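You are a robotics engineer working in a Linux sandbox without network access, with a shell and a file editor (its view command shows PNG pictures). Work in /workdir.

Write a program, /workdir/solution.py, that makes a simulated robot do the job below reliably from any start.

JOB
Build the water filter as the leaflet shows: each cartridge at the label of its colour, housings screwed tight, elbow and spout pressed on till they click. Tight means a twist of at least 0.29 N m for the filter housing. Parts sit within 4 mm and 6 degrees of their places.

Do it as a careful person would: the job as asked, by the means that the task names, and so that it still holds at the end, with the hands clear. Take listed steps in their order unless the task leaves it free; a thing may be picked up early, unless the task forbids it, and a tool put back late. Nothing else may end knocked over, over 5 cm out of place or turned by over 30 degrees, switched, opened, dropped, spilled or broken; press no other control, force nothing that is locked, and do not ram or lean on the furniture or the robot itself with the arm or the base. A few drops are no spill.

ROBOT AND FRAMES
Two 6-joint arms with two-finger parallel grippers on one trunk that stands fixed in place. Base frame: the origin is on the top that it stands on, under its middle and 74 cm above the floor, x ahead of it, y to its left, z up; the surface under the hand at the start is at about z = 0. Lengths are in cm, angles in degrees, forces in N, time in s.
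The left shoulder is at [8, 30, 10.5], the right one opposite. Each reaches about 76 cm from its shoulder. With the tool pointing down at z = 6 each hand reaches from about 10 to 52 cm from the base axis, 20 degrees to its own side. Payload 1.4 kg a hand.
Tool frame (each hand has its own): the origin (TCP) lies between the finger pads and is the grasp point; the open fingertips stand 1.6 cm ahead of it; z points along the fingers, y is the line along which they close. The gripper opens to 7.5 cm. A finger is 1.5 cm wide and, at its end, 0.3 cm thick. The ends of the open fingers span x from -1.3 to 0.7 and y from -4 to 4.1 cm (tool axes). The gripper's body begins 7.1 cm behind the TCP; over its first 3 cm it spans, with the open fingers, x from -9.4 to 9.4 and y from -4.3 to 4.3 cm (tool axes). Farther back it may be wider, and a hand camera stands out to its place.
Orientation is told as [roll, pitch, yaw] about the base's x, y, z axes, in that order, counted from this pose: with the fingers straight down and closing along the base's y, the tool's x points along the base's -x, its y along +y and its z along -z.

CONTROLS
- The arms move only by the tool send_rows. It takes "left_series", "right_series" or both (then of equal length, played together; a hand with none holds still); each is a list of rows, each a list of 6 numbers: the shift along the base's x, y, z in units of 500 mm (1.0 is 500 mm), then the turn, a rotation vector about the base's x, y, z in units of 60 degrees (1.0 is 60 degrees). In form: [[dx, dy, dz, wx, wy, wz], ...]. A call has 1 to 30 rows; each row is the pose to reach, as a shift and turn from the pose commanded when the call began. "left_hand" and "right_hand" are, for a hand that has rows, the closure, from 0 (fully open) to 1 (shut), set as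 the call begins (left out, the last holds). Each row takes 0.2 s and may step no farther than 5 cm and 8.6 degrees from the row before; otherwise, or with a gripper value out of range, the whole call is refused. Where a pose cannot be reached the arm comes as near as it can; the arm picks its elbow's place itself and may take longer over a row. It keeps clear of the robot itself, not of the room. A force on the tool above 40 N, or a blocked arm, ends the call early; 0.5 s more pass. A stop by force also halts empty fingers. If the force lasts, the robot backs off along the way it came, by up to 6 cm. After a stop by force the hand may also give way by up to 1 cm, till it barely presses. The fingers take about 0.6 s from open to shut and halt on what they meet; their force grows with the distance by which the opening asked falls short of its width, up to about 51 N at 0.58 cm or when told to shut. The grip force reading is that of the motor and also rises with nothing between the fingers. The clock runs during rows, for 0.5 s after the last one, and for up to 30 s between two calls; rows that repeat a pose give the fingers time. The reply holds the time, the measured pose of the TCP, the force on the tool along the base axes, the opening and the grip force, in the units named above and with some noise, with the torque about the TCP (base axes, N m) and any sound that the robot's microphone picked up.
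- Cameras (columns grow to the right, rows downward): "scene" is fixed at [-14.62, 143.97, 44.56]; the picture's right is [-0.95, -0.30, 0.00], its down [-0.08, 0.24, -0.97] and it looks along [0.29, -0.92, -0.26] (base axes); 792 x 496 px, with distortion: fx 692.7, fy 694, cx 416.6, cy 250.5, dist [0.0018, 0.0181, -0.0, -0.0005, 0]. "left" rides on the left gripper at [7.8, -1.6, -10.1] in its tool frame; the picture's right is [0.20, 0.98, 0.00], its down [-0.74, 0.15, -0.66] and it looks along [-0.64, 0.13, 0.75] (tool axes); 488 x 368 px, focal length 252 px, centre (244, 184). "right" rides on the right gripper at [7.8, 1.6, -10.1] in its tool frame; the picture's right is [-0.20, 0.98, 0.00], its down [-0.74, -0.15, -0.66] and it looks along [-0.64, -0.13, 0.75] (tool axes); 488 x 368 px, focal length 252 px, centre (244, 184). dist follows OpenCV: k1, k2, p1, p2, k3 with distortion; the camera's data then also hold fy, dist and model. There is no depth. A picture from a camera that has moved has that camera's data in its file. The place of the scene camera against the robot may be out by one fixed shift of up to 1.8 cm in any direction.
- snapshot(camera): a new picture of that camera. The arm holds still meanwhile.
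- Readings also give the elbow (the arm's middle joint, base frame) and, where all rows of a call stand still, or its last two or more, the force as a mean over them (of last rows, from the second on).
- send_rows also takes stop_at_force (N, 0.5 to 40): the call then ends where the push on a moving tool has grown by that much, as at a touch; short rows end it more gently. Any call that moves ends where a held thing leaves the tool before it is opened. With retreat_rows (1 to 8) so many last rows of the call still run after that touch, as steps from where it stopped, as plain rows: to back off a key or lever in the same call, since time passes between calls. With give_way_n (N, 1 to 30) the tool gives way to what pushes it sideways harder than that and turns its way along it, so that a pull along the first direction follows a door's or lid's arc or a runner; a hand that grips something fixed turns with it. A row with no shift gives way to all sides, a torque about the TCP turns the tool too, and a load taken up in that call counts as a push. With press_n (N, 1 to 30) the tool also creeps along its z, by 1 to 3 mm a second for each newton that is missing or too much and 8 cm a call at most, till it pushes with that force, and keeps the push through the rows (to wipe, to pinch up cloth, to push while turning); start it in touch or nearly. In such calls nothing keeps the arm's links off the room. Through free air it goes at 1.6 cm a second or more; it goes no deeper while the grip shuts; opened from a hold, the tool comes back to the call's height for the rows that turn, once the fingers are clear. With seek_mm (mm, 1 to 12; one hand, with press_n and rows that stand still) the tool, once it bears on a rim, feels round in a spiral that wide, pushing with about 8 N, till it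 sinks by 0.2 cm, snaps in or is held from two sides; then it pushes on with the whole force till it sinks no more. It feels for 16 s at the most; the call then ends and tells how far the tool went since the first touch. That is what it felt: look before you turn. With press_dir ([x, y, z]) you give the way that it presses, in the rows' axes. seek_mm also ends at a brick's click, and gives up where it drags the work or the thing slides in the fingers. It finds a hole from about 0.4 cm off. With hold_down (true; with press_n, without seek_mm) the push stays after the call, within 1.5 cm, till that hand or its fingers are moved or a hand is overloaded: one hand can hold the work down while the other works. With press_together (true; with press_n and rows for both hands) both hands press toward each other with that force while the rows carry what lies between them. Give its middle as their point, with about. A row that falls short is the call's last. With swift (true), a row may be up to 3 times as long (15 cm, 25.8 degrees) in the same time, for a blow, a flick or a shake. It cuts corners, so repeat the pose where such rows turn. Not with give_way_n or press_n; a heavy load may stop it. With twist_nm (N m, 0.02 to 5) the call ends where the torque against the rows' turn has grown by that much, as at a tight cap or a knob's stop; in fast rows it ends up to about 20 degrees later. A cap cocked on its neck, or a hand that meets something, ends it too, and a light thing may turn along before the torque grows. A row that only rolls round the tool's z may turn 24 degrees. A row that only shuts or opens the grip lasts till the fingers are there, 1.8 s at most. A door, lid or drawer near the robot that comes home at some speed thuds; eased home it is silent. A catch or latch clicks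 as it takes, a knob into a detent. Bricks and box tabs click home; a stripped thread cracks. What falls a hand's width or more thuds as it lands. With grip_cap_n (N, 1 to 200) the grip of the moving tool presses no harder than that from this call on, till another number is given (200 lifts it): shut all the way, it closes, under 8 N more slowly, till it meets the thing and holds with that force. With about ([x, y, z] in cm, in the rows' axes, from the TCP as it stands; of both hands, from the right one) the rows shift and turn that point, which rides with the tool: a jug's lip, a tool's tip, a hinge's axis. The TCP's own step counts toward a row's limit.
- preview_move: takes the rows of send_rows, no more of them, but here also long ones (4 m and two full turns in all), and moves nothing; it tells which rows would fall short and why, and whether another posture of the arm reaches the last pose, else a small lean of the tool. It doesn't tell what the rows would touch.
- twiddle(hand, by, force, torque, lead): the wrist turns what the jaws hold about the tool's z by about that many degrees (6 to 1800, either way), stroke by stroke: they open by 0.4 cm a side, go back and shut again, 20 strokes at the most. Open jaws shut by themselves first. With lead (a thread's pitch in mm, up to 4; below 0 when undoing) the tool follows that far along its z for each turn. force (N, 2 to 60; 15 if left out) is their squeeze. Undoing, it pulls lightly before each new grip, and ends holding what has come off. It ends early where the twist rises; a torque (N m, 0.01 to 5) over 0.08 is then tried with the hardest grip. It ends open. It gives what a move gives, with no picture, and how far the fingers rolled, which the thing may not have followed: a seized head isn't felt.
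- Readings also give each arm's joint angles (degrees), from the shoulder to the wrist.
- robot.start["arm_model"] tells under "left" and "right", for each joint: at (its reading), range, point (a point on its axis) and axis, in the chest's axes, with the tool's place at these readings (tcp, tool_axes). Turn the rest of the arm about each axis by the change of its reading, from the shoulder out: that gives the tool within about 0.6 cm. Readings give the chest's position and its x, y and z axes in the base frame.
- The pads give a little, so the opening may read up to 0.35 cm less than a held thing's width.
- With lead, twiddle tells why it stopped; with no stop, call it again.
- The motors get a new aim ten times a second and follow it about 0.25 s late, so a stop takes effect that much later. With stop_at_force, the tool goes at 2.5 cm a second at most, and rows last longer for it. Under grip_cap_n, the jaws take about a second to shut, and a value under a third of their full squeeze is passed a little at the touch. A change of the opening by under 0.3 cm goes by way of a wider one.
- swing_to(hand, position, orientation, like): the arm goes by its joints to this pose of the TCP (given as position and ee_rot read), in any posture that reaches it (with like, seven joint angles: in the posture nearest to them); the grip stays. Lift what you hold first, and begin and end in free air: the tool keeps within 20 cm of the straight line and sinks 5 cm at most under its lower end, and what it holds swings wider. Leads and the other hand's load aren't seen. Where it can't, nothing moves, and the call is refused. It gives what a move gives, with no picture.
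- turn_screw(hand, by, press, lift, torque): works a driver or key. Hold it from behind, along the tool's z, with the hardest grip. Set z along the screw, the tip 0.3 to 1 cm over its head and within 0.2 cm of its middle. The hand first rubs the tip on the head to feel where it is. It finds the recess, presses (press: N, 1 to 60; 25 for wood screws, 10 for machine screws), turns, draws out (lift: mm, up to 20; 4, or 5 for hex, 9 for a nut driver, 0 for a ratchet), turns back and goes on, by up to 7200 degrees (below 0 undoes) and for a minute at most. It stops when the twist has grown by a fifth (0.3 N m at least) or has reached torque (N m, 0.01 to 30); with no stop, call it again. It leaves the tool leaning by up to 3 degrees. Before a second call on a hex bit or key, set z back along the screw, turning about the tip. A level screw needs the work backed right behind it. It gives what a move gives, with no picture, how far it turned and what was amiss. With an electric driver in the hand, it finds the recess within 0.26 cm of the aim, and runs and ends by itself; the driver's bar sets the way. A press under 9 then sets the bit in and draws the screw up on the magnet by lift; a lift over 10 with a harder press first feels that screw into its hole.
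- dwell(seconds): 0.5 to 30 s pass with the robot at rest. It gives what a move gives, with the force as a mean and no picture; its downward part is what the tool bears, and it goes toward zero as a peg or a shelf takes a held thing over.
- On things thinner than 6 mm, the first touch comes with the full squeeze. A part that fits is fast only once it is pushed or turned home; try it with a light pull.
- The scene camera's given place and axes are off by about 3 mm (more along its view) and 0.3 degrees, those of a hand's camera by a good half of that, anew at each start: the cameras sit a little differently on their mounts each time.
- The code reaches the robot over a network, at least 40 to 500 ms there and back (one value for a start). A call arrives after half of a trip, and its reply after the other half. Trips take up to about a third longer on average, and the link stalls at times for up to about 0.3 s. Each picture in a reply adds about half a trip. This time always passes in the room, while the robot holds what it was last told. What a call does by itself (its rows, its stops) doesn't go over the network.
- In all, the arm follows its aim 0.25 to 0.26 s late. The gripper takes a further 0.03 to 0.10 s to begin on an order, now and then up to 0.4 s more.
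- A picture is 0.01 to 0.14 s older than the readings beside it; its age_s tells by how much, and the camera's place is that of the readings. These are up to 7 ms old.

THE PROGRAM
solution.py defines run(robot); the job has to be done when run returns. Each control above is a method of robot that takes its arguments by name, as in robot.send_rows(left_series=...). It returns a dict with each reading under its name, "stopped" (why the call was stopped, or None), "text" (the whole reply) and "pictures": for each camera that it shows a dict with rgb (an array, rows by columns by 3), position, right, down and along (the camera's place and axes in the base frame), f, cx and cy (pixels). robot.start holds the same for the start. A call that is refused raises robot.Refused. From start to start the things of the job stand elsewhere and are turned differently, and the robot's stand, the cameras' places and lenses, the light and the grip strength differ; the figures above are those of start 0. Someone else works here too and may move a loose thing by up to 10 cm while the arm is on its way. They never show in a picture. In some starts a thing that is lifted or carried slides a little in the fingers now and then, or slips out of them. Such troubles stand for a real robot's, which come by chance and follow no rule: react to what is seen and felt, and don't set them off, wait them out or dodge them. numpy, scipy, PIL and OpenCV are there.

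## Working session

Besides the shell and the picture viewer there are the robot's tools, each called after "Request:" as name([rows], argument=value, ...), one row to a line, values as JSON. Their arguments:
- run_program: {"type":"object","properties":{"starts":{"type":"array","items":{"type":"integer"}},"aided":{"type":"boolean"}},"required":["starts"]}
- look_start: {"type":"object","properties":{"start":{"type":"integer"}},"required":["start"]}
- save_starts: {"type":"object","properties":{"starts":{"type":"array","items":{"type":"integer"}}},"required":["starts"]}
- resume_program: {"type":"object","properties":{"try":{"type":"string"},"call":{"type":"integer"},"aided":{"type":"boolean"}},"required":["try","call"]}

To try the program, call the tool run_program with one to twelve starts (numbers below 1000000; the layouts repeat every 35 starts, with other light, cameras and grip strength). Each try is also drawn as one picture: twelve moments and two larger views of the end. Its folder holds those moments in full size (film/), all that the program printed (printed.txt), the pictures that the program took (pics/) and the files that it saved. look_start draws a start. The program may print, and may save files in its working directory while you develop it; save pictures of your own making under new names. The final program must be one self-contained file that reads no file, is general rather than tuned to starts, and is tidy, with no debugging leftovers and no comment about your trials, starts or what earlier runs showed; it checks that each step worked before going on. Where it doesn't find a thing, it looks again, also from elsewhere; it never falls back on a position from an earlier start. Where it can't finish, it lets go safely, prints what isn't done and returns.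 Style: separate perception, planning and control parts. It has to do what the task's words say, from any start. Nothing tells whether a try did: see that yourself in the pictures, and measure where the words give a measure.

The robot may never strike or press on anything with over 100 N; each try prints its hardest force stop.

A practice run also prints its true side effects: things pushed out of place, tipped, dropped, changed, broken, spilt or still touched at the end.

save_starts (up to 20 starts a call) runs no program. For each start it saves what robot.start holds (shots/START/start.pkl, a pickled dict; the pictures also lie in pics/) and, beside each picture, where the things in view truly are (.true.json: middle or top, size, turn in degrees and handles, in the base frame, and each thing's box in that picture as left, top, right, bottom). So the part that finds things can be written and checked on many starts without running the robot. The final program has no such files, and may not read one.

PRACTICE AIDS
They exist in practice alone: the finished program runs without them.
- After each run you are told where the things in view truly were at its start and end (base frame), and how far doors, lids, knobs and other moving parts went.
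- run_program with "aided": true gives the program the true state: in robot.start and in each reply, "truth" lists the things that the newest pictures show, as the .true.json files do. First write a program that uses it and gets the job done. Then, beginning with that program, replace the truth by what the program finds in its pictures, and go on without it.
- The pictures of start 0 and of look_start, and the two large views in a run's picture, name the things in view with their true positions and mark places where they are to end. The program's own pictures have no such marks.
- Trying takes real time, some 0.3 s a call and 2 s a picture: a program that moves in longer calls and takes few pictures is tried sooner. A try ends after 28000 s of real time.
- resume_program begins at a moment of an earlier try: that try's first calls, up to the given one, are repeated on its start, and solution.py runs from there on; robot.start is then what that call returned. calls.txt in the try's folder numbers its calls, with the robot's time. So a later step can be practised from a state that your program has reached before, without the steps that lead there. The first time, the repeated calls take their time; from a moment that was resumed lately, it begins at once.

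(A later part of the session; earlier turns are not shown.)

```bash
cd /workdir && W=130 ./ll 025_start117 926 1133 | grep -v "^ fit \(housing\|cap\|cream\|black\)" | awk 'NR<52 || /SLIDE|fit elbow|SITS/ || NR>165' | cut -c1-125
```

```text
=== ADVANCE elbow 1 call 560 cpu 42
 mem 247 MB wall 36
MOVE elbow left tilt 30 cost 4.3 [48.29 -0.92 2.41] -> [32. 14. 0.7] None
#561 t1037 r n18 [29.01,-30.17,56.18] F [0.8,2.7,-0.9] w 7.01 0.1 
#562 t1042 l n22 {left_hand: 0.34} [46.29,5.31,14.1] F [7.0,-1.6,2.8] w 4.9 0.2 
#563s fit elbow sup 0.74 n 43 moved [-0.15 -0.06 0.01] turn 0.7 tilt 0.2
#564 t1045 l n8 [47.0,1.41,7.6] F [0.3,0.5,1.0] w 4.9 0.0 
#565s fit elbow sup 0.72 n 46 moved [-0.12 0.08 -0.1 ] turn 0.6 tilt 0.4
#566 t1047 l n5 [47.34,-0.24,4.34] F [0.7,0.9,1.3] w 4.9 0.0 
#567 t1048 l n3 [47.57,-0.63,3.52] F [-3.2,1.2,-0.8] w 4.9 0.1 
#568 t1050 l n3 {grip_cap_n: 200,left_hand: 1.0} [47.52,-0.68,3.53] F [-0.4,0.9,0.5] w 3.17 50.6 
#569 t1051 l n2 {left_hand: 1.0} [47.52,-0.68,3.54] F [-2.0,1.2,-1.0] w 3.17 50.6 
#570 t1053 l n5 [47.57,-0.51,5.75] F [0.9,-1.0,-1.2] w 3.17 50.5 
#571s fit elbow sup 0.64 n 39 moved [-0.01 0.08 -0.05] turn 1.6 tilt 2.2
#572 t1058 l n20 [31.36,14.25,5.8] F [-0.1,-0.8,1.4] w 3.17 51.0 
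#573s fit elbow sup 0.63 n 38 moved [-0.01 -0.04 -0.01] turn 1.8 tilt 1.9
#574 t1061 l n5 S15 [31.43,14.3,3.37] F [-1.8,0.3,2.2] w 3.17 50.9 
#575 t1062 l n3 {left_hand: 0.34} [31.48,14.25,3.26] F [0.5,0.0,0.9] w 4.87 0.0 
#576 t1064 l n6 [31.38,17.02,7.43] F [-0.4,-2.0,-0.8] w 4.87 0.0 
#577s fit elbow sup 0.70 n 46 moved [ 0.1 -0.43 -0.06] turn 15.5 tilt 0.4
=== ADVANCE elbow 1 call 577 cpu 44
 mem 247 MB wall 37
MOVE elbow left tilt 40 cost 5.9 [32.25 13.51 2.4 ] -> [33.76 0.28 4.25] IN
#578 t1070 l n24 {left_hand: 0.53} [25.01,12.12,12.44] F [1.6,-1.9,0.6] w 3.51 0.1 
#579s fit elbow sup 0.60 n 32 moved [-0.05 0.12 0.05] turn 2.0 tilt 0.1
#580 t1073 l n10 [29.65,13.3,6.58] F [-0.8,-1.0,1.3] w 3.51 0.1 
#581s fit elbow sup 0.56 n 35 moved [-0.12 0.1 0.07] turn 1.9 tilt 0.1
#582 t1076 l n6 [31.91,14.03,3.85] F [-0.8,-1.0,2.3] w 3.51 0.0 
#583 t1077 l n3 [32.27,14.15,3.16] F [-0.8,-0.2,1.6] w 3.51 0.0 
#584 t1078 l n3 {grip_cap_n: 200,left_hand: 1.0} [32.22,14.11,3.11] F [0.8,0.9,1.4] w 1.78 50.5 
#585 t1080 l n2 {left_hand: 1.0} [32.22,14.11,3.11] F [-0.6,-0.3,0.3] w 1.78 50.9 
#586 t1081 l n5 [32.2,14.25,5.56] F [-1.2,1.9,-3.9] w 1.78 50.8 
#587s fit elbow sup 0.55 n 38 moved [-0.33 -0.07 -0.1 ] turn 5.3 tilt 5.5
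#588 t1088 l n26 [33.75,0.64,10.52] F [0.5,0.0,1.9] w 1.78 51.3 
#589s fit elbow sup 0.54 n 37 moved [-0.05 0.29 0.12] turn 1.2 tilt 1.4
 fit manifold sup 0.92 n 131 moved [0.04 0.21 0.04] turn 0.3 tilt 0.2
#590 t1090 l n4 [33.77,0.71,9.04] F [0.3,-1.4,0.3] w 1.78 50.8 
#591s fit elbow sup 0.61 n 42 moved [-0.01 0.14 0.01] turn 0.5 tilt 0.6
 fit manifold sup 0.93 n 133 moved [0.05 0.22 0.07] turn 0.2 tilt 0.2
#592 t1092 l n3 [33.85,0.74,8.62] F [0.2,-0.5,1.2] w 1.78 50.9 
#593s fit elbow sup 0.58 n 39 moved [0. 0.07 0.01] turn 0.8 tilt 1.0
 fit manifold sup 0.90 n 133 moved [0.04 0.18 0.04] turn 0.2 tilt 0.1
 rel before [-0.15 -0.03 1.98] [0. 0.]
#594 t1094 l n4 S15 [33.86,0.67,8.34] F [0.2,-1.7,3.7] w 1.78 51.3 
#595 t1096 l n3 S15 [33.81,0.52,8.29] F [-1.6,2.0,6.9] w 1.78 50.8 
#596 t1097 l n3 [33.81,0.56,8.8] F [1.1,0.0,-0.4] w 1.78 51.1 
#597s fit elbow sup 0.57 n 38 moved [-0.01 0.05 0.01] turn 1.4 tilt 0.6
 SLIDE elbow False [-0.03 -0.03 1.66]
 rel before [ 0.07 -0.09 2.18] [-0.23 -0.02]
#598 t1099 l n2 [33.86,0.82,8.62] F [-1.5,1.2,0.3] w 1.78 51.0 
#599 t1100 l n3 S15 [33.95,0.81,8.33] F [-0.6,-0.2,4.5] w 1.78 51.0 
#602s fit elbow sup 0.51 n 33 moved [-0. 0.03 -0.01] turn 3.3 tilt 2.3
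 SLIDE elbow False [-0.17 0.02 1.66]
#607s fit elbow sup 0.62 n 40 moved [-0.12 0.18 -0.01] turn 0.5 tilt 0.8
 SLIDE elbow False [ 0.28 -0.01 1.75]
#613s fit elbow sup 0.59 n 38 moved [-0.04 0.05 -0.01] turn 0.9 tilt 1.2
 SLIDE elbow False [-0.36 0.03 1.65]
#619s fit elbow sup 0.62 n 41 moved [ 0. -0.04 -0.01] turn 0.2 tilt 1.0
 SLIDE elbow False [0.07 0.14 1.71]
#625s fit elbow sup 0.62 n 40 moved [-0.03 0.08 0. ] turn 0.4 tilt 1.0
 SLIDE elbow False [-0.3 -0.1 1.68]
#630s fit elbow sup 0.66 n 42 moved [ 0.01 -0.02 0. ] turn 0.0 tilt 1.1
 SLIDE elbow False [0.2 0.13 1.72]
#635s fit elbow sup 0.63 n 41 moved [-0.03 0.04 -0. ] turn 0.4 tilt 1.0
 SLIDE elbow False [-0.49 -0.15 1.64]
#641s fit elbow sup 0.63 n 42 moved [ 0.01 -0.03 -0.01] turn 0.2 tilt 1.1
 SLIDE elbow False [ 0.11 -0.07 1.74]
#643s fit elbow sup 0.62 n 38 moved [ 0.02 -0.09 0.01] turn 0.2 tilt 0.7
#645s fit elbow sup 0.65 n 42 moved [-0.01 0.13 -0.01] turn 0.2 tilt 0.6
#647s fit elbow sup 0.61 n 40 moved [ 0. -0.05 0.01] turn 0.2 tilt 0.2
#652s fit elbow sup 0.65 n 42 moved [-0. -0.01 -0.01] turn 0.5 tilt 1.1
 SLIDE elbow False [-0.54 0.01 1.67]
#665s fit elbow sup 0.61 n 36 moved [ 0.02 0.06 -0.03] turn 3.5 tilt 3.8
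 SLIDE elbow False [ 0.54 0.15 -0.17]
#670s fit elbow sup 0.57 n 32 moved [ 0.03 -0.18 0.02] turn 0.5 tilt 1.6
 SLIDE elbow False [0.48 0.07 1.55]
#676s fit elbow sup 0.62 n 36 moved [-0.04 0.07 -0.03] turn 0.1 tilt 1.1
 SLIDE elbow False [-0.15 -0.21 1.61]
#681s fit elbow sup 0.65 n 36 moved [0.02 0.05 0.01] turn 0.3 tilt 0.5
 SLIDE elbow False [-0.15 0.12 1.59]
#685 t1207 l n3 S15 [33.71,1.14,7.42] F [-1.8,1.4,0.7] w 1.76 50.7 
#686 t1208 l n3 S15 [33.77,1.19,7.22] F [-1.2,1.7,4.3] w 1.76 50.8 
#687 t1210 l n4 S25 [33.72,1.15,7.13] F [-1.8,3.7,6.5] w 1.76 50.7 
#688 t1211 l n4 S25 [33.73,1.15,7.03] F [-2.3,7.8,11.5] w 1.76 51.2 
#689 t1214 l n5 S25 [33.78,1.07,6.87] F [-5.3,11.9,15.5] w 1.76 50.7 
#690 t1217 l n6 S25 [33.8,0.65,6.3] F [-5.5,10.2,16.0] w 1.76 51.2 heard: snap
#691 t1218 l n2 [33.77,0.6,6.44] F [-2.8,2.9,2.1] w 1.76 50.6 
 SLIDE elbow True [ 0.04 -0.13 -0.19]
#692 t1220 l n3 {left_hand: 0.53} [33.78,0.61,6.45] F [-1.0,-0.3,0.2] w 3.46 0.1 
#693 t1222 l n6 [33.86,5.03,8.72] F [-0.6,-0.7,-1.7] w 3.46 0.0 
#694s fit manifold sup 0.91 n 95 moved [0.06 0.12 0.08] turn 0.3 tilt 0.2
 fit elbow sup 0.81 n 46 moved [-0.01 0.16 -0.01] turn 7.2 tilt 3.4
 SITS elbow True [-0.16 -0.01 -0.01 -0.58 3.47 -6.34]
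=== ADVANCE spout 1 call 694 cpu 50
```

```bash
cd /workdir; grep -l "elbow doesn't sit\|spout doesn't sit" runs/*/log.txt; for d in runs/02[45]_*; do echo "${d#runs/} $(grep 'SITS elbow' $d/log.txt | tail -1 | tr -d '[]' | awk '{print $7,$8,$9}') | $(grep 'SITS spout' $d/log.txt | tail -1 | tr -d '[]'| awk '{print $9}') | $(grep 'MOVE elbow' $d/log.txt | awk '{printf "%s%s ",substr($3,1,1),$5}') miss $(grep -c 'SLIDE elbow False' $d/log.txt)"; done; ls runs/025_start117
```

```text
runs/018_start30/log.txt
runs/024_start109/log.txt
024_start105 0.19 0.91 0.14 | -1.96 | l-0 l-10  miss 0
024_start106 1.25 -0.14 1.01 | 0.18 | l15 l-10  miss 0
024_start107 -1.09 0.59 -0.11 | 2.14 | l-0 l15 r-10  miss 0
024_start108 0.48 -1.67 0.71 | 0.3 | l-10  miss 0
024_start109 0.16 0.79 -0.01 | -3.66 | l-10 l-10  miss 0
024_start110 0.38 3.1 -2.1 | 2.52 | l15 r40  miss 0
024_start111 0.35 -1.89 0.75 | 0.72 | l-0 l-10  miss 0
024_start112 0.09 2.29 1.98 |  | l40  miss 2
024_start113 -2.05 1.44 -1.05 | 0.85 | l-0 l-10  miss 0
024_start114 0.15 -1.6 -0.76 | 0.08 | l15 l-10  miss 0
024_start115 0.91 2.19 0.92 | 1.8 | l-10  miss 0
024_start116 -0.19 -2.01 0.82 | 0.06 | l15 l-10  miss 0
025_start117 -0.58 3.47 -6.34 | 1.28 | l30 l40  miss 14
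025_start118  |  |  miss 0
025_start119 0.57 -1.37 -0.33 | -0.19 | l-10  miss 0
025_start120 0.57 1.07 0.03 | -0.19 | l-0 l-10  miss 0
025_start121 -1.83 1.98 -0.37 | -0.83 | l-10  miss 0
025_start122 -0.51 2.65 1.62 | -1.76 | r30 l40  miss 3
025_start123 -0.5 2.7 1.61 | 0.24 | l-10 l40  miss 3
025_start124 1.39 0.1 0.99 | -0.27 | l-10 l-10 l40 l-0 l-10  miss 0
025_start125 0.08 2.54 -1.46 | -0.15 | l-0 r40  miss 4
025_start126 0.55 -0.87 0.19 |  | l45 l-20  miss 0
025_start127 0.3 2.36 -0.37 | 0.62 | l15 r40  miss 6
025_start128 -2.22 2.66 -0.52 | -1.49 | l-10  miss 0
calls.txt
film
film.png
log.txt
ov
pics
printed.txt
replies.pkl
solution.py
state_114.pkl
state_140.pkl
state_164.pkl
state_187.pkl
state_210.pkl
state_233.pkl
state_259.pkl
state_285.pkl
state_307.pkl
state_331.pkl
state_358.pkl
state_39.pkl
state_407.pkl
state_438.pkl
state_486.pkl
state_512.pkl
state_560.pkl
state_577.pkl
state_64.pkl
state_694.pkl
state_89.pkl
```

```bash
cd /workdir && n=$(grep -n "elbow doesn't sit\|spout doesn't sit" runs/018_start30/log.txt | head -1 | cut -d: -f1); W=130 ./ll 018_start30 $((n-3)) $((n+45)) | grep -v "^ fit \(housing\|cap\|cream\|black\|manifold\)"; grep -l "heard: pop" runs/*/log.txt; for d in $(grep -l "MOVE elbow.* tilt [34]0 .*IN" runs/019_*/log.txt runs/02*/log.txt); do echo "$d $(grep "MOVE elbow.*IN" $d | tail -1 | awk '{print $3,$5}') $(grep 'SLIDE elbow' $d | tr -d '[]' | awk '{printf "%s(%s,%s) ",substr($3,1,1),$4,$5}')"; done | cut -c6-260
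```

```text
 fit elbow sup 0.68 n 32 moved [ 0.02 -0.08 0.29] turn 6.5 tilt 1.7 err [ 0.07 -0.07 0.32] ttilt 0 [4.2,7.6]
 SITS elbow False [ 0.08 0.02 0.29 -0.11 -1.79 -6.24]
PRINT Trying again: the elbow doesnt sit right.
=== ADVANCE elbow 1 call 607 cpu 46
 mem 268 MB wall 41
MOVE elbow left tilt -10 cost 1.8 [31.07 31.64 6.23] -> [31.04 31.68 4.25] IN
#608 t1025 l n5 {left_hand: 0.53} [31.62,33.99,16.02] F [-0.4,-1.0,-0.2] w 3.46 0.0 
#609s fit elbow sup 0.77 n 36 moved [-0.02 0.02 0.04] turn 2.0 tilt 0.5 err [ 0.04 -0.1 0.37] ttilt 0 [4.2,7.6]
#610 t1027 l n7 [30.96,32.69,11.49] F [4.0,1.3,1.2] w 3.46 0.1 
#611s fit elbow sup 0.72 n 24 moved [ 0.06 -0.04 0.01] turn 0.8 tilt 0.6 err [ 0.11 -0.16 0.37] ttilt 0 [4.2,7.6]
#612 t1029 l n6 [30.89,31.9,8.02] F [0.0,0.3,1.0] w 3.46 0.0 
#613 t1030 l n3 [30.96,31.84,7.32] F [-1.7,0.9,1.0] w 3.46 0.1 
#614 t1031 l n3 {grip_cap_n: 200,left_hand: 1.0} [30.92,31.85,7.29] F [0.6,0.9,1.4] w 1.73 50.1 
#615 t1032 l n2 {left_hand: 1.0} [30.92,31.85,7.29] F [0.5,0.0,0.5] w 1.73 50.1 
#616 t1034 l n5 [31.0,31.89,9.53] F [2.3,-0.1,-0.4] w 1.73 49.6 heard: pop
#617s
#618 t1036 l n8 [42.69,28.7,13.64] F [-4.5,-1.0,-1.4] w 1.73 49.7 
#619s fit elbow sup 0.63 n 24 moved [ 0.02 -0.12 0.08] turn 1.5 tilt 15.1 err [ 0.09 -0.19 0.39] ttilt 15 [10.2,14.4]
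#620 t1039 l n8 [30.87,32.03,10.44] F [0.6,-0.4,0.9] w 1.73 50.1 
#621s fit manifold sup 0.98 n 10 moved [0.01 0.08 0.02] turn 0.1 tilt 0.2 err [0.09 0.03 0.04] ttilt 0 [0.7,7.5]
#622 t1040 l n3 [30.82,31.94,9.56] F [-0.1,0.3,0.6] w 1.73 49.8 
#623s fit manifold sup 0.97 n 5 moved [-0.02 -0.03 0. ] turn 0.0 tilt 0.2 err [ 0.06 -0.08 0.03] ttilt 0 [0.7,7.5]
#624 t1042 l n2 [30.85,31.98,9.07] F [-0.7,0.6,1.8] w 1.73 50.4 
#625s
runs/010_start12/log.txt
runs/016_start11/log.txt
runs/018_start30/log.txt
runs/024_start109/log.txt
019_start20/log.txt right 40 F(0.35,-0.03) F(-0.04,-0.04) F(0.12,0.07) F(0.36,0.11) F(0.55,0.07) T(1.24,0.08) 
019_start5/log.txt right 40 F(0.1,0.01) T(-0.03,0.13) 
019_start7/log.txt left 40 F(0.08,0.08) F(-0.15,-0.09) F(0.4,-0.) F(0.12,-0.09) F(0.02,0.18) F(0.27,0.) F(-0.05,-0.03) T(-0.09,-0.09) 
020_start53/log.txt left 40 F(-0.02,0.01) F(0.31,0.11) T(0.04,-0.15) 
020_start55/log.txt right 40 T(0.32,0.17) 
020_start61/log.txt left 40 F(0.06,0.03) T(0.06,-0.25) 
020_start66/log.txt left 40 F(0.05,0.13) F(-0.06,0.11) F(0.18,-0.14) F(-0.15,-0.04) F(0.28,0.02) F(-0.04,-0.06) T(-0.24,-0.03) 
021_start103/log.txt left 40 
024_start110/log.txt right 40 T(0.56,0.12) 
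024_start112/log.txt left 40 F(0.03,0.14) F(0.22,0.03) T(-0.12,-0.02) 
025_start117/log.txt left 40 F(-0.03,-0.03) F(-0.17,0.02) F(0.28,-0.01) F(-0.36,0.03) F(0.07,0.14) F(-0.3,-0.1) F(0.2,0.13) F(-0.49,-0.15) F(0.11,-0.07) F(-0.54,0.01) F(0.54,0.15) F(0.48,0.07) F(-0.15,-0.21) F(-0.15,0.12) T(0.04,-0.13) 
025_start122/log.txt left 40 F(-0.01,0.01) F(0.3,0.12) F(0.23,0.01) T(0.11,-0.06) 
025_start123/log.txt left 40 F(0.15,-0.04) F(-0.08,0.01) F(0.4,0.09) T(0.21,-0.1) 
025_start124/log.txt left -10 T(0.18,-0.) 
025_start125/log.txt right 40 F(0.11,-0.01) F(-0.16,0.) F(0.39,-0.08) F(-0.,0.) T(0.07,0.2) 
025_start127/log.txt right 40 F(0.06,0.02) F(0.39,-0.08) F(-0.08,0.05) F(0.24,-0.15) F(-0.17,0.04) F(0.25,-0.11) T(0.1,0.21) 
```

```bash
cd /workdir && cat cp.py; python - <<'EOF'
import cv2,numpy as np
T=[]
for r,c in (('025_start117',577),('025_start117',581),('025_start117',587),('025_start117',593),('025_start117',681),('025_start117',694)):
    T.append(cv2.imread(f'runs/{r}/ov/{c:04d}.jpg')[280:736,250:730])
cv2.imwrite('v/a.png',np.vstack([np.hstack(T[:3]),np.hstack(T[3:])]))
EOF
```

```text
"""cp.py cols scale run:call[:o] ... : montage of hand pictures (upright)"""
import sys,cv2; from rep import load; from mont import mont
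C={}; ims=[]
for a in sys.argv[3:]:
    d,c,*o=a.split(':'); d=d or last; last=d
    if o: ims.append(cv2.resize(cv2.imread(f'runs/{d}/ov/{int(c):04d}.jpg')[...,::-1],None,fx=float(sys.argv[2])/2,fy=float(sys.argv[2])/2,interpolation=cv2.INTER_AREA)); continue
    if d not in C: C={d:load('runs/'+d)}
    ims.append(cv2.resize(cv2.imdecode(list(C[d][int(c)][2]['pictures'].values())[0]['rgb'],1)[::-1,::-1],None,fx=float(sys.argv[2]),fy=float(sys.argv[2]),interpolation=cv2.INTER_CUBIC))
mont(ims,'v/a.png',int(sys.argv[1]))
```

View /workdir/v/a.png

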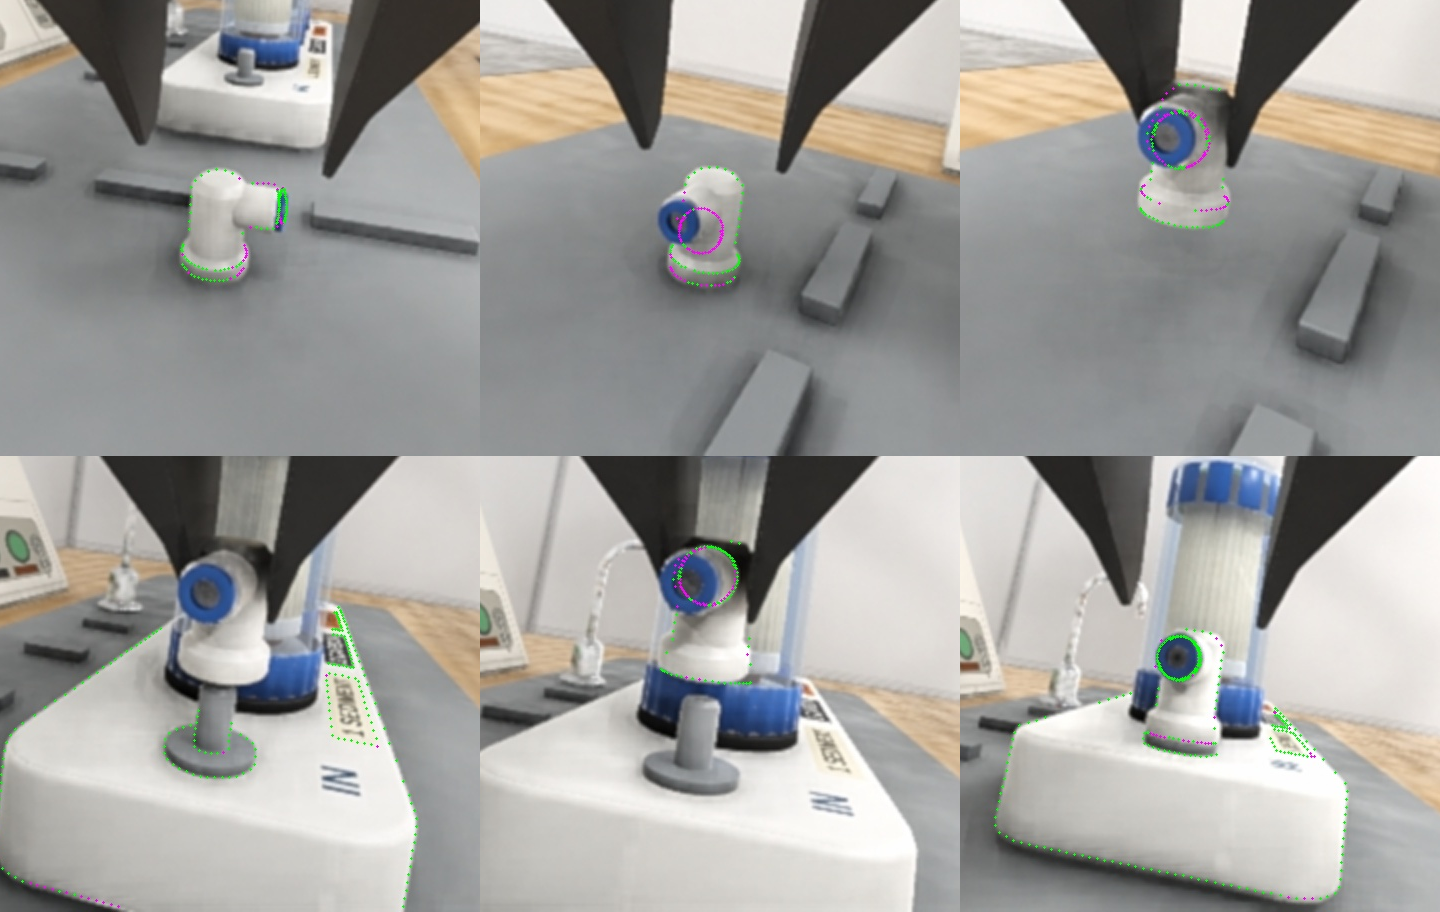

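```bash
cd /workdir; ls; wc -l src/*.py; cat hook.py; cat build.py; cat sub.py
```

```text
a1.py
base0.py
build.py
cal5.pkl
cp.py
crop.py
cz.py
dev.py
ds.py
dump.py
dump2.py
e.py
e1.py
e2.py
e3.py
e4.py
elv.pkl
elv.py
elw.py
elx.py
ep.py
ep2.py
epi
ev.py
ev2.py
exp1.py
exp2.py
exp3.py
exp4.py
exp5.py
exp_prev.py
explib.py
fa.py
fing.py
fr.py
gather.py
geo.py
gripmask.pkl
hfit.py
hook.py
hs.py
hs2.py
hs3.py
hs4.py
inject.py
inject2.py
kin.py
lag.pkl
lg
ll
manposes.pkl
mont.py
par
pics
pk.py
pv.py
pv2.py
pv3.py
q.py
q2.py
q3.py
rep.py
replay.py
replay2.py
runs
seed.py
shape_man.py
shape_parts.py
shapefit.py
shots
slides.py
solution.py
spoutviews.pkl
src
src_v1
src_v2
src_v3
src_v4
src_v5
src_v6
src_v7
src_v8
st.py
start0
sub.py
summ
sv.py
sv2.py
sv3.py
sv4.py
sy.py
sy2.py
sy3.py
sy4.py
sy5.py
sy6.py
t1.py
t10.py
t11.py
t12.py
t13.py
t14.py
t15.py
t16.py
t17.py
t18.py
t19.py
t2.py
t3.py
t4.py
t5.py
t6.py
t7.py
t8.py
t9.py
tdet.py
tfall.py
tl.py
tp
tplan.py
tq.py
tr.py
truthlib.py
ts.py
v
views_elbow.pkl
views_spout.pkl
vw.py
yw.py
   205 src/a_geometry.py
   195 src/b_arm.py
    86 src/c2_atlas.py
   310 src/c_vision.py
   186 src/d_parts.py
   178 src/e_world.py
    73 src/f_detect.py
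   284 src/g2_find.py
   204 src/g_track.py
   506 src/h_plan.py
   164 src/i_control.py
   401 src/j_task.py
  2792 total
import pickle, time, traceback, os, resource
T0 = time.time(); WALL = 75; MOST_SETBACKS = 9
np.set_printoptions(precision=2, suppress=True, linewidth=200)
LOG = open('log.txt', 'w')
def log(*a):
    print(*a, file=LOG, flush=True)

class Tap:
    def __init__(self, robot, n=0):
        self._r = robot; self.start = robot.start; self.Refused = robot.Refused; self.n = n
        self.truth = robot.start.get('truth', []); self.alltruth = list(self.truth)
        self.f = open('replies.pkl', 'wb'); pickle.dump(('start', {}, robot.start), self.f)
    def __getattr__(self, name):
        def call(**k):
            self.n += 1
            if time.time() - T0 > 60 * WALL: log('WALL LIMIT'); raise KeyboardInterrupt
            try: r = getattr(self._r, name)(**k)
            except self.Refused as e:
                log(f'#{self.n} REFUSED', name, e); pickle.dump((name, k, str(e)), self.f); raise
            rr = dict(r)
            if r.get('pictures'):
                rr['pictures'] = {c: {**p, 'rgb': cv2.imencode('.png', p['rgb'], [cv2.IMWRITE_PNG_COMPRESSION, 1])[1]} for c, p in r['pictures'].items()}
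                self.truth = r.get('truth', []); self.alltruth += self.truth
            pickle.dump((name, k, rr), self.f); self.f.flush()
            if name != 'snapshot':
                s = k.get('hand') or ('left' if 'left_series' in k else 'right')
                extra = [l for l in r['text'].split('\n') if not l.startswith(('time', 'left_', 'right_', 'chest', 'left joints', 'right joints'))]
                log(f"#{self.n} t{r['time']:.0f} {name[:4]} {s[0]} n{len(k.get(s+'_series',[]))}", {a: b for a, b in k.items() if 'series' not in a} or '',
                    r[s+'_position'], 'F', r[s+'_ft_force'], 'T', r[s+'_ft_torque'], 'w', r[s+'_width'], r[s+'_gripper_force'], ' | '.join(extra))
            else: log(f'#{self.n} snap', k['camera'])
            return r
        return call

def true_of(truth, kind, near):
    T = [t for t in truth if KINDS.get(t['name']) is kind]
    return min(T, key=lambda t: norm(np.array(t['centre']) - near)) if T else None

OVER = []
def overlay(view, fit, tag, crop=90):
    im = cv2.resize(view.rgb.clip(0, 255).astype(np.uint8), None, fx=2, fy=2, interpolation=cv2.INTER_CUBIC) if not hasattr(view, 'im') else view.im
    if fit.traces:
        v, t = fit.traces[0]; ok = (np.abs(t.gaps(v, fit.pose)) < 1) & (t.strengths > .3)
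        for u, o in zip(view.project(carry(fit.pose, t.points)), ok):
            cv2.circle(im, (int(round(u[0] * 2 + .5)), int(round(u[1] * 2 + .5))), 1, (0, 255, 0) if o else (255, 0, 255), -1)
    view.im = im
    os.makedirs('ov', exist_ok=True)
    cv2.imwrite(f'ov/{TAP.n:04d}.jpg', im[::-1, ::-1, ::-1])

_refit = refit
def refit(world, views, thing, pose, *a, **k):
    fit = _refit(world, views, thing, pose, *a, **k)
    if TAP is None: return fit
    mid = place_of(fit.pose @ shift([-.59 * (thing.kind is ELBOW), -2.05 * (thing.kind is SPOUT), .2 if thing.kind is MANIFOLD else thing.kind.height / 2]))
    t = true_of(TAP.truth, thing.kind, mid)
    log(f'   fit {thing.kind.name} sup {fit.support:.2f} n {fit.count:.0f} moved', place_of(fit.pose - pose), f'turn {norm(turn_of(fit.pose @ inverse(pose))):.1f} tilt {angle_between(axis_of(fit.pose), Z):.1f} at', mid,
        *(['err', mid - t['centre'], 'ttilt', t['tilt'], 'tyaw', t['yaw'], t.get('foot_top_z')] if t else []))
    if len(views) == 1: overlay(views[0], fit, thing.kind.name)
    return fit

_sits = sits_in
def sits_in(world, pose, step):
    r = _sits(world, pose, step)
    log('   SITS', step.kind.name, r, step_of(inverse(world.manifold.pose @ step.seat) @ pose))
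    return r
_settle = Driver.settle
def settle_(self, arm, goal, tol, *a, **k):
    r = _settle(self, arm, goal, tol, *a, **k)
    if r > tol + .1: log(f'   SETTLE miss {r:.2f} tol {tol:.2f}')
    return r
Driver.settle = settle_
_print = print
def print(*a, **k):
    if 'file' not in k: _print('PRINT', *a, file=LOG, flush=True)
    else: _print(*a, **k)

KIND_LIST = [BOARD, EASEL, MANIFOLD, SEAL, WASHER, CAP, HOUSING, ELBOW, SPOUT, *CARTRIDGES]
class Pk(pickle.Pickler):
    def persistent_id(self, o):
        if isinstance(o, Kind): return ('k', o.name)
        if isinstance(o, Tap): return ('c', 'TAP')
        if isinstance(o, type) and globals().get(o.__name__) is o and o.__name__ not in ('Rotation', 'Counter'): return ('c', o.__name__)
class Un(pickle.Unpickler):
    def persistent_load(self, p):
        return globals()[p[1]] if p[0] == 'c' else next(k for k in KIND_LIST if k.name == p[1])

class Dev(Builder):
    def advance(self, steps):
        log(f'=== ADVANCE {steps[0].kind.name} {len(steps)} call {TAP.n} cpu {time.process_time():.0f}')
        for v in self.parked_views: v.rgb = np.zeros(v.rgb.shape[:2] + (0,))
        Pk(open(f'state_{TAP.n}.pkl', 'wb')).dump(self)
        log(f'   mem {resource.getrusage(0).ru_maxrss // 1024} MB wall {(time.time() - T0) / 60:.0f}')
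        if STOP and STOP(self, steps): raise KeyboardInterrupt
        Builder.advance(self, steps)
    def pick(self, m):
        log(f'MOVE {m.thing.kind.name} {m.arm.side} tilt {np.degrees(np.arctan2(-m.grasp.pose[2,0],-m.grasp.pose[2,2])):.0f} cost {m.cost:.1f}', m.thing.middle, '->', place_of(m.target), m.step and m.step.place)
        return Builder.pick(self, m)
    def slide_on(self, m, tool_at, aside):
        rel = lambda: step_of(inverse(self.world.manifold.pose @ m.step.seat) @ m.thing.pose)[:3]
        log('  rel before', rel(), aside); r = Builder.slide_on(self, m, tool_at, aside); log('  SLIDE', m.thing.kind.name, r is None, rel() if r is None else r)
        return r
    def begin(self):
        if not self.world.board: Builder.begin(self)

def true_stock(W, views):
    if not W.easel: W.easel = Thing(EASEL, W.board, shift([19, 0, 0]))
    for t in TAP.alltruth[::-1]:
        k = KINDS.get(t['name'])
        if k in W.missing():
            p = true_pose(t, place_of(W.board.pose))
            if all(norm(place_of(p - o.pose)) > 1.5 for o in W.things if o.kind is k):
                W.things.append(Thing(k, W.landmark(k, p))); log('  true', t)
                if k is MANIFOLD: W.manifold = W.things[-1]
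    chart(W, views, [W.manifold] + W.loose()); W.uncharted = []; W.lost_at = None
    log('missing', [k.name for k in W.missing()])

STOP = None; STATE = None
def run(robot):
    global TAP
    TAP = Tap(robot, int(STATE.split('_')[-1][:-4]) if STATE else 0)
    B = Un(open(STATE, 'rb')).load() if STATE else Dev(TAP)
    if STATE: B.driver.read(robot.start)
    try:
        try: B.build()
        except Setback as e: print('Giving up', e)
        B.finish()
    except KeyboardInterrupt: pass
    except Exception:
        log(traceback.format_exc()); _print(traceback.format_exc()[-300:])
    log(f'END cpu {time.process_time():.0f}')
import sys,re,glob
names=[f for f in sorted(glob.glob('src/*.py'),key=lambda f:f.replace('c_vision','c1').replace('g_track','g1'))]
mods=[f[4:-3] for f in names]
out=[]
for f in names+sys.argv[1:]:
    s=open(f).read()
    s=''.join(l for l in s.splitlines(True) if not any(l.startswith(f'from {m} import') for m in mods))
    out.append(s.strip('\n'))
open('solution.py','w').write('\n\n\n'.join(out)+'\n')
compile(open('solution.py').read(),'solution.py','exec')
def sub(f,*pairs):
    s=open(f).read()
    for a,b in zip(pairs[::2],pairs[1::2]):
        assert a in s,(f,a); s=s.replace(a,b)
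    open(f,'w').write(s)
def cut(f,a,b,new):
    s=open(f).read(); i=s.index(a); j=s.index(b,i+1) if b else len(s)
    open(f,'w').write(s[:i]+new+s[j:])
```

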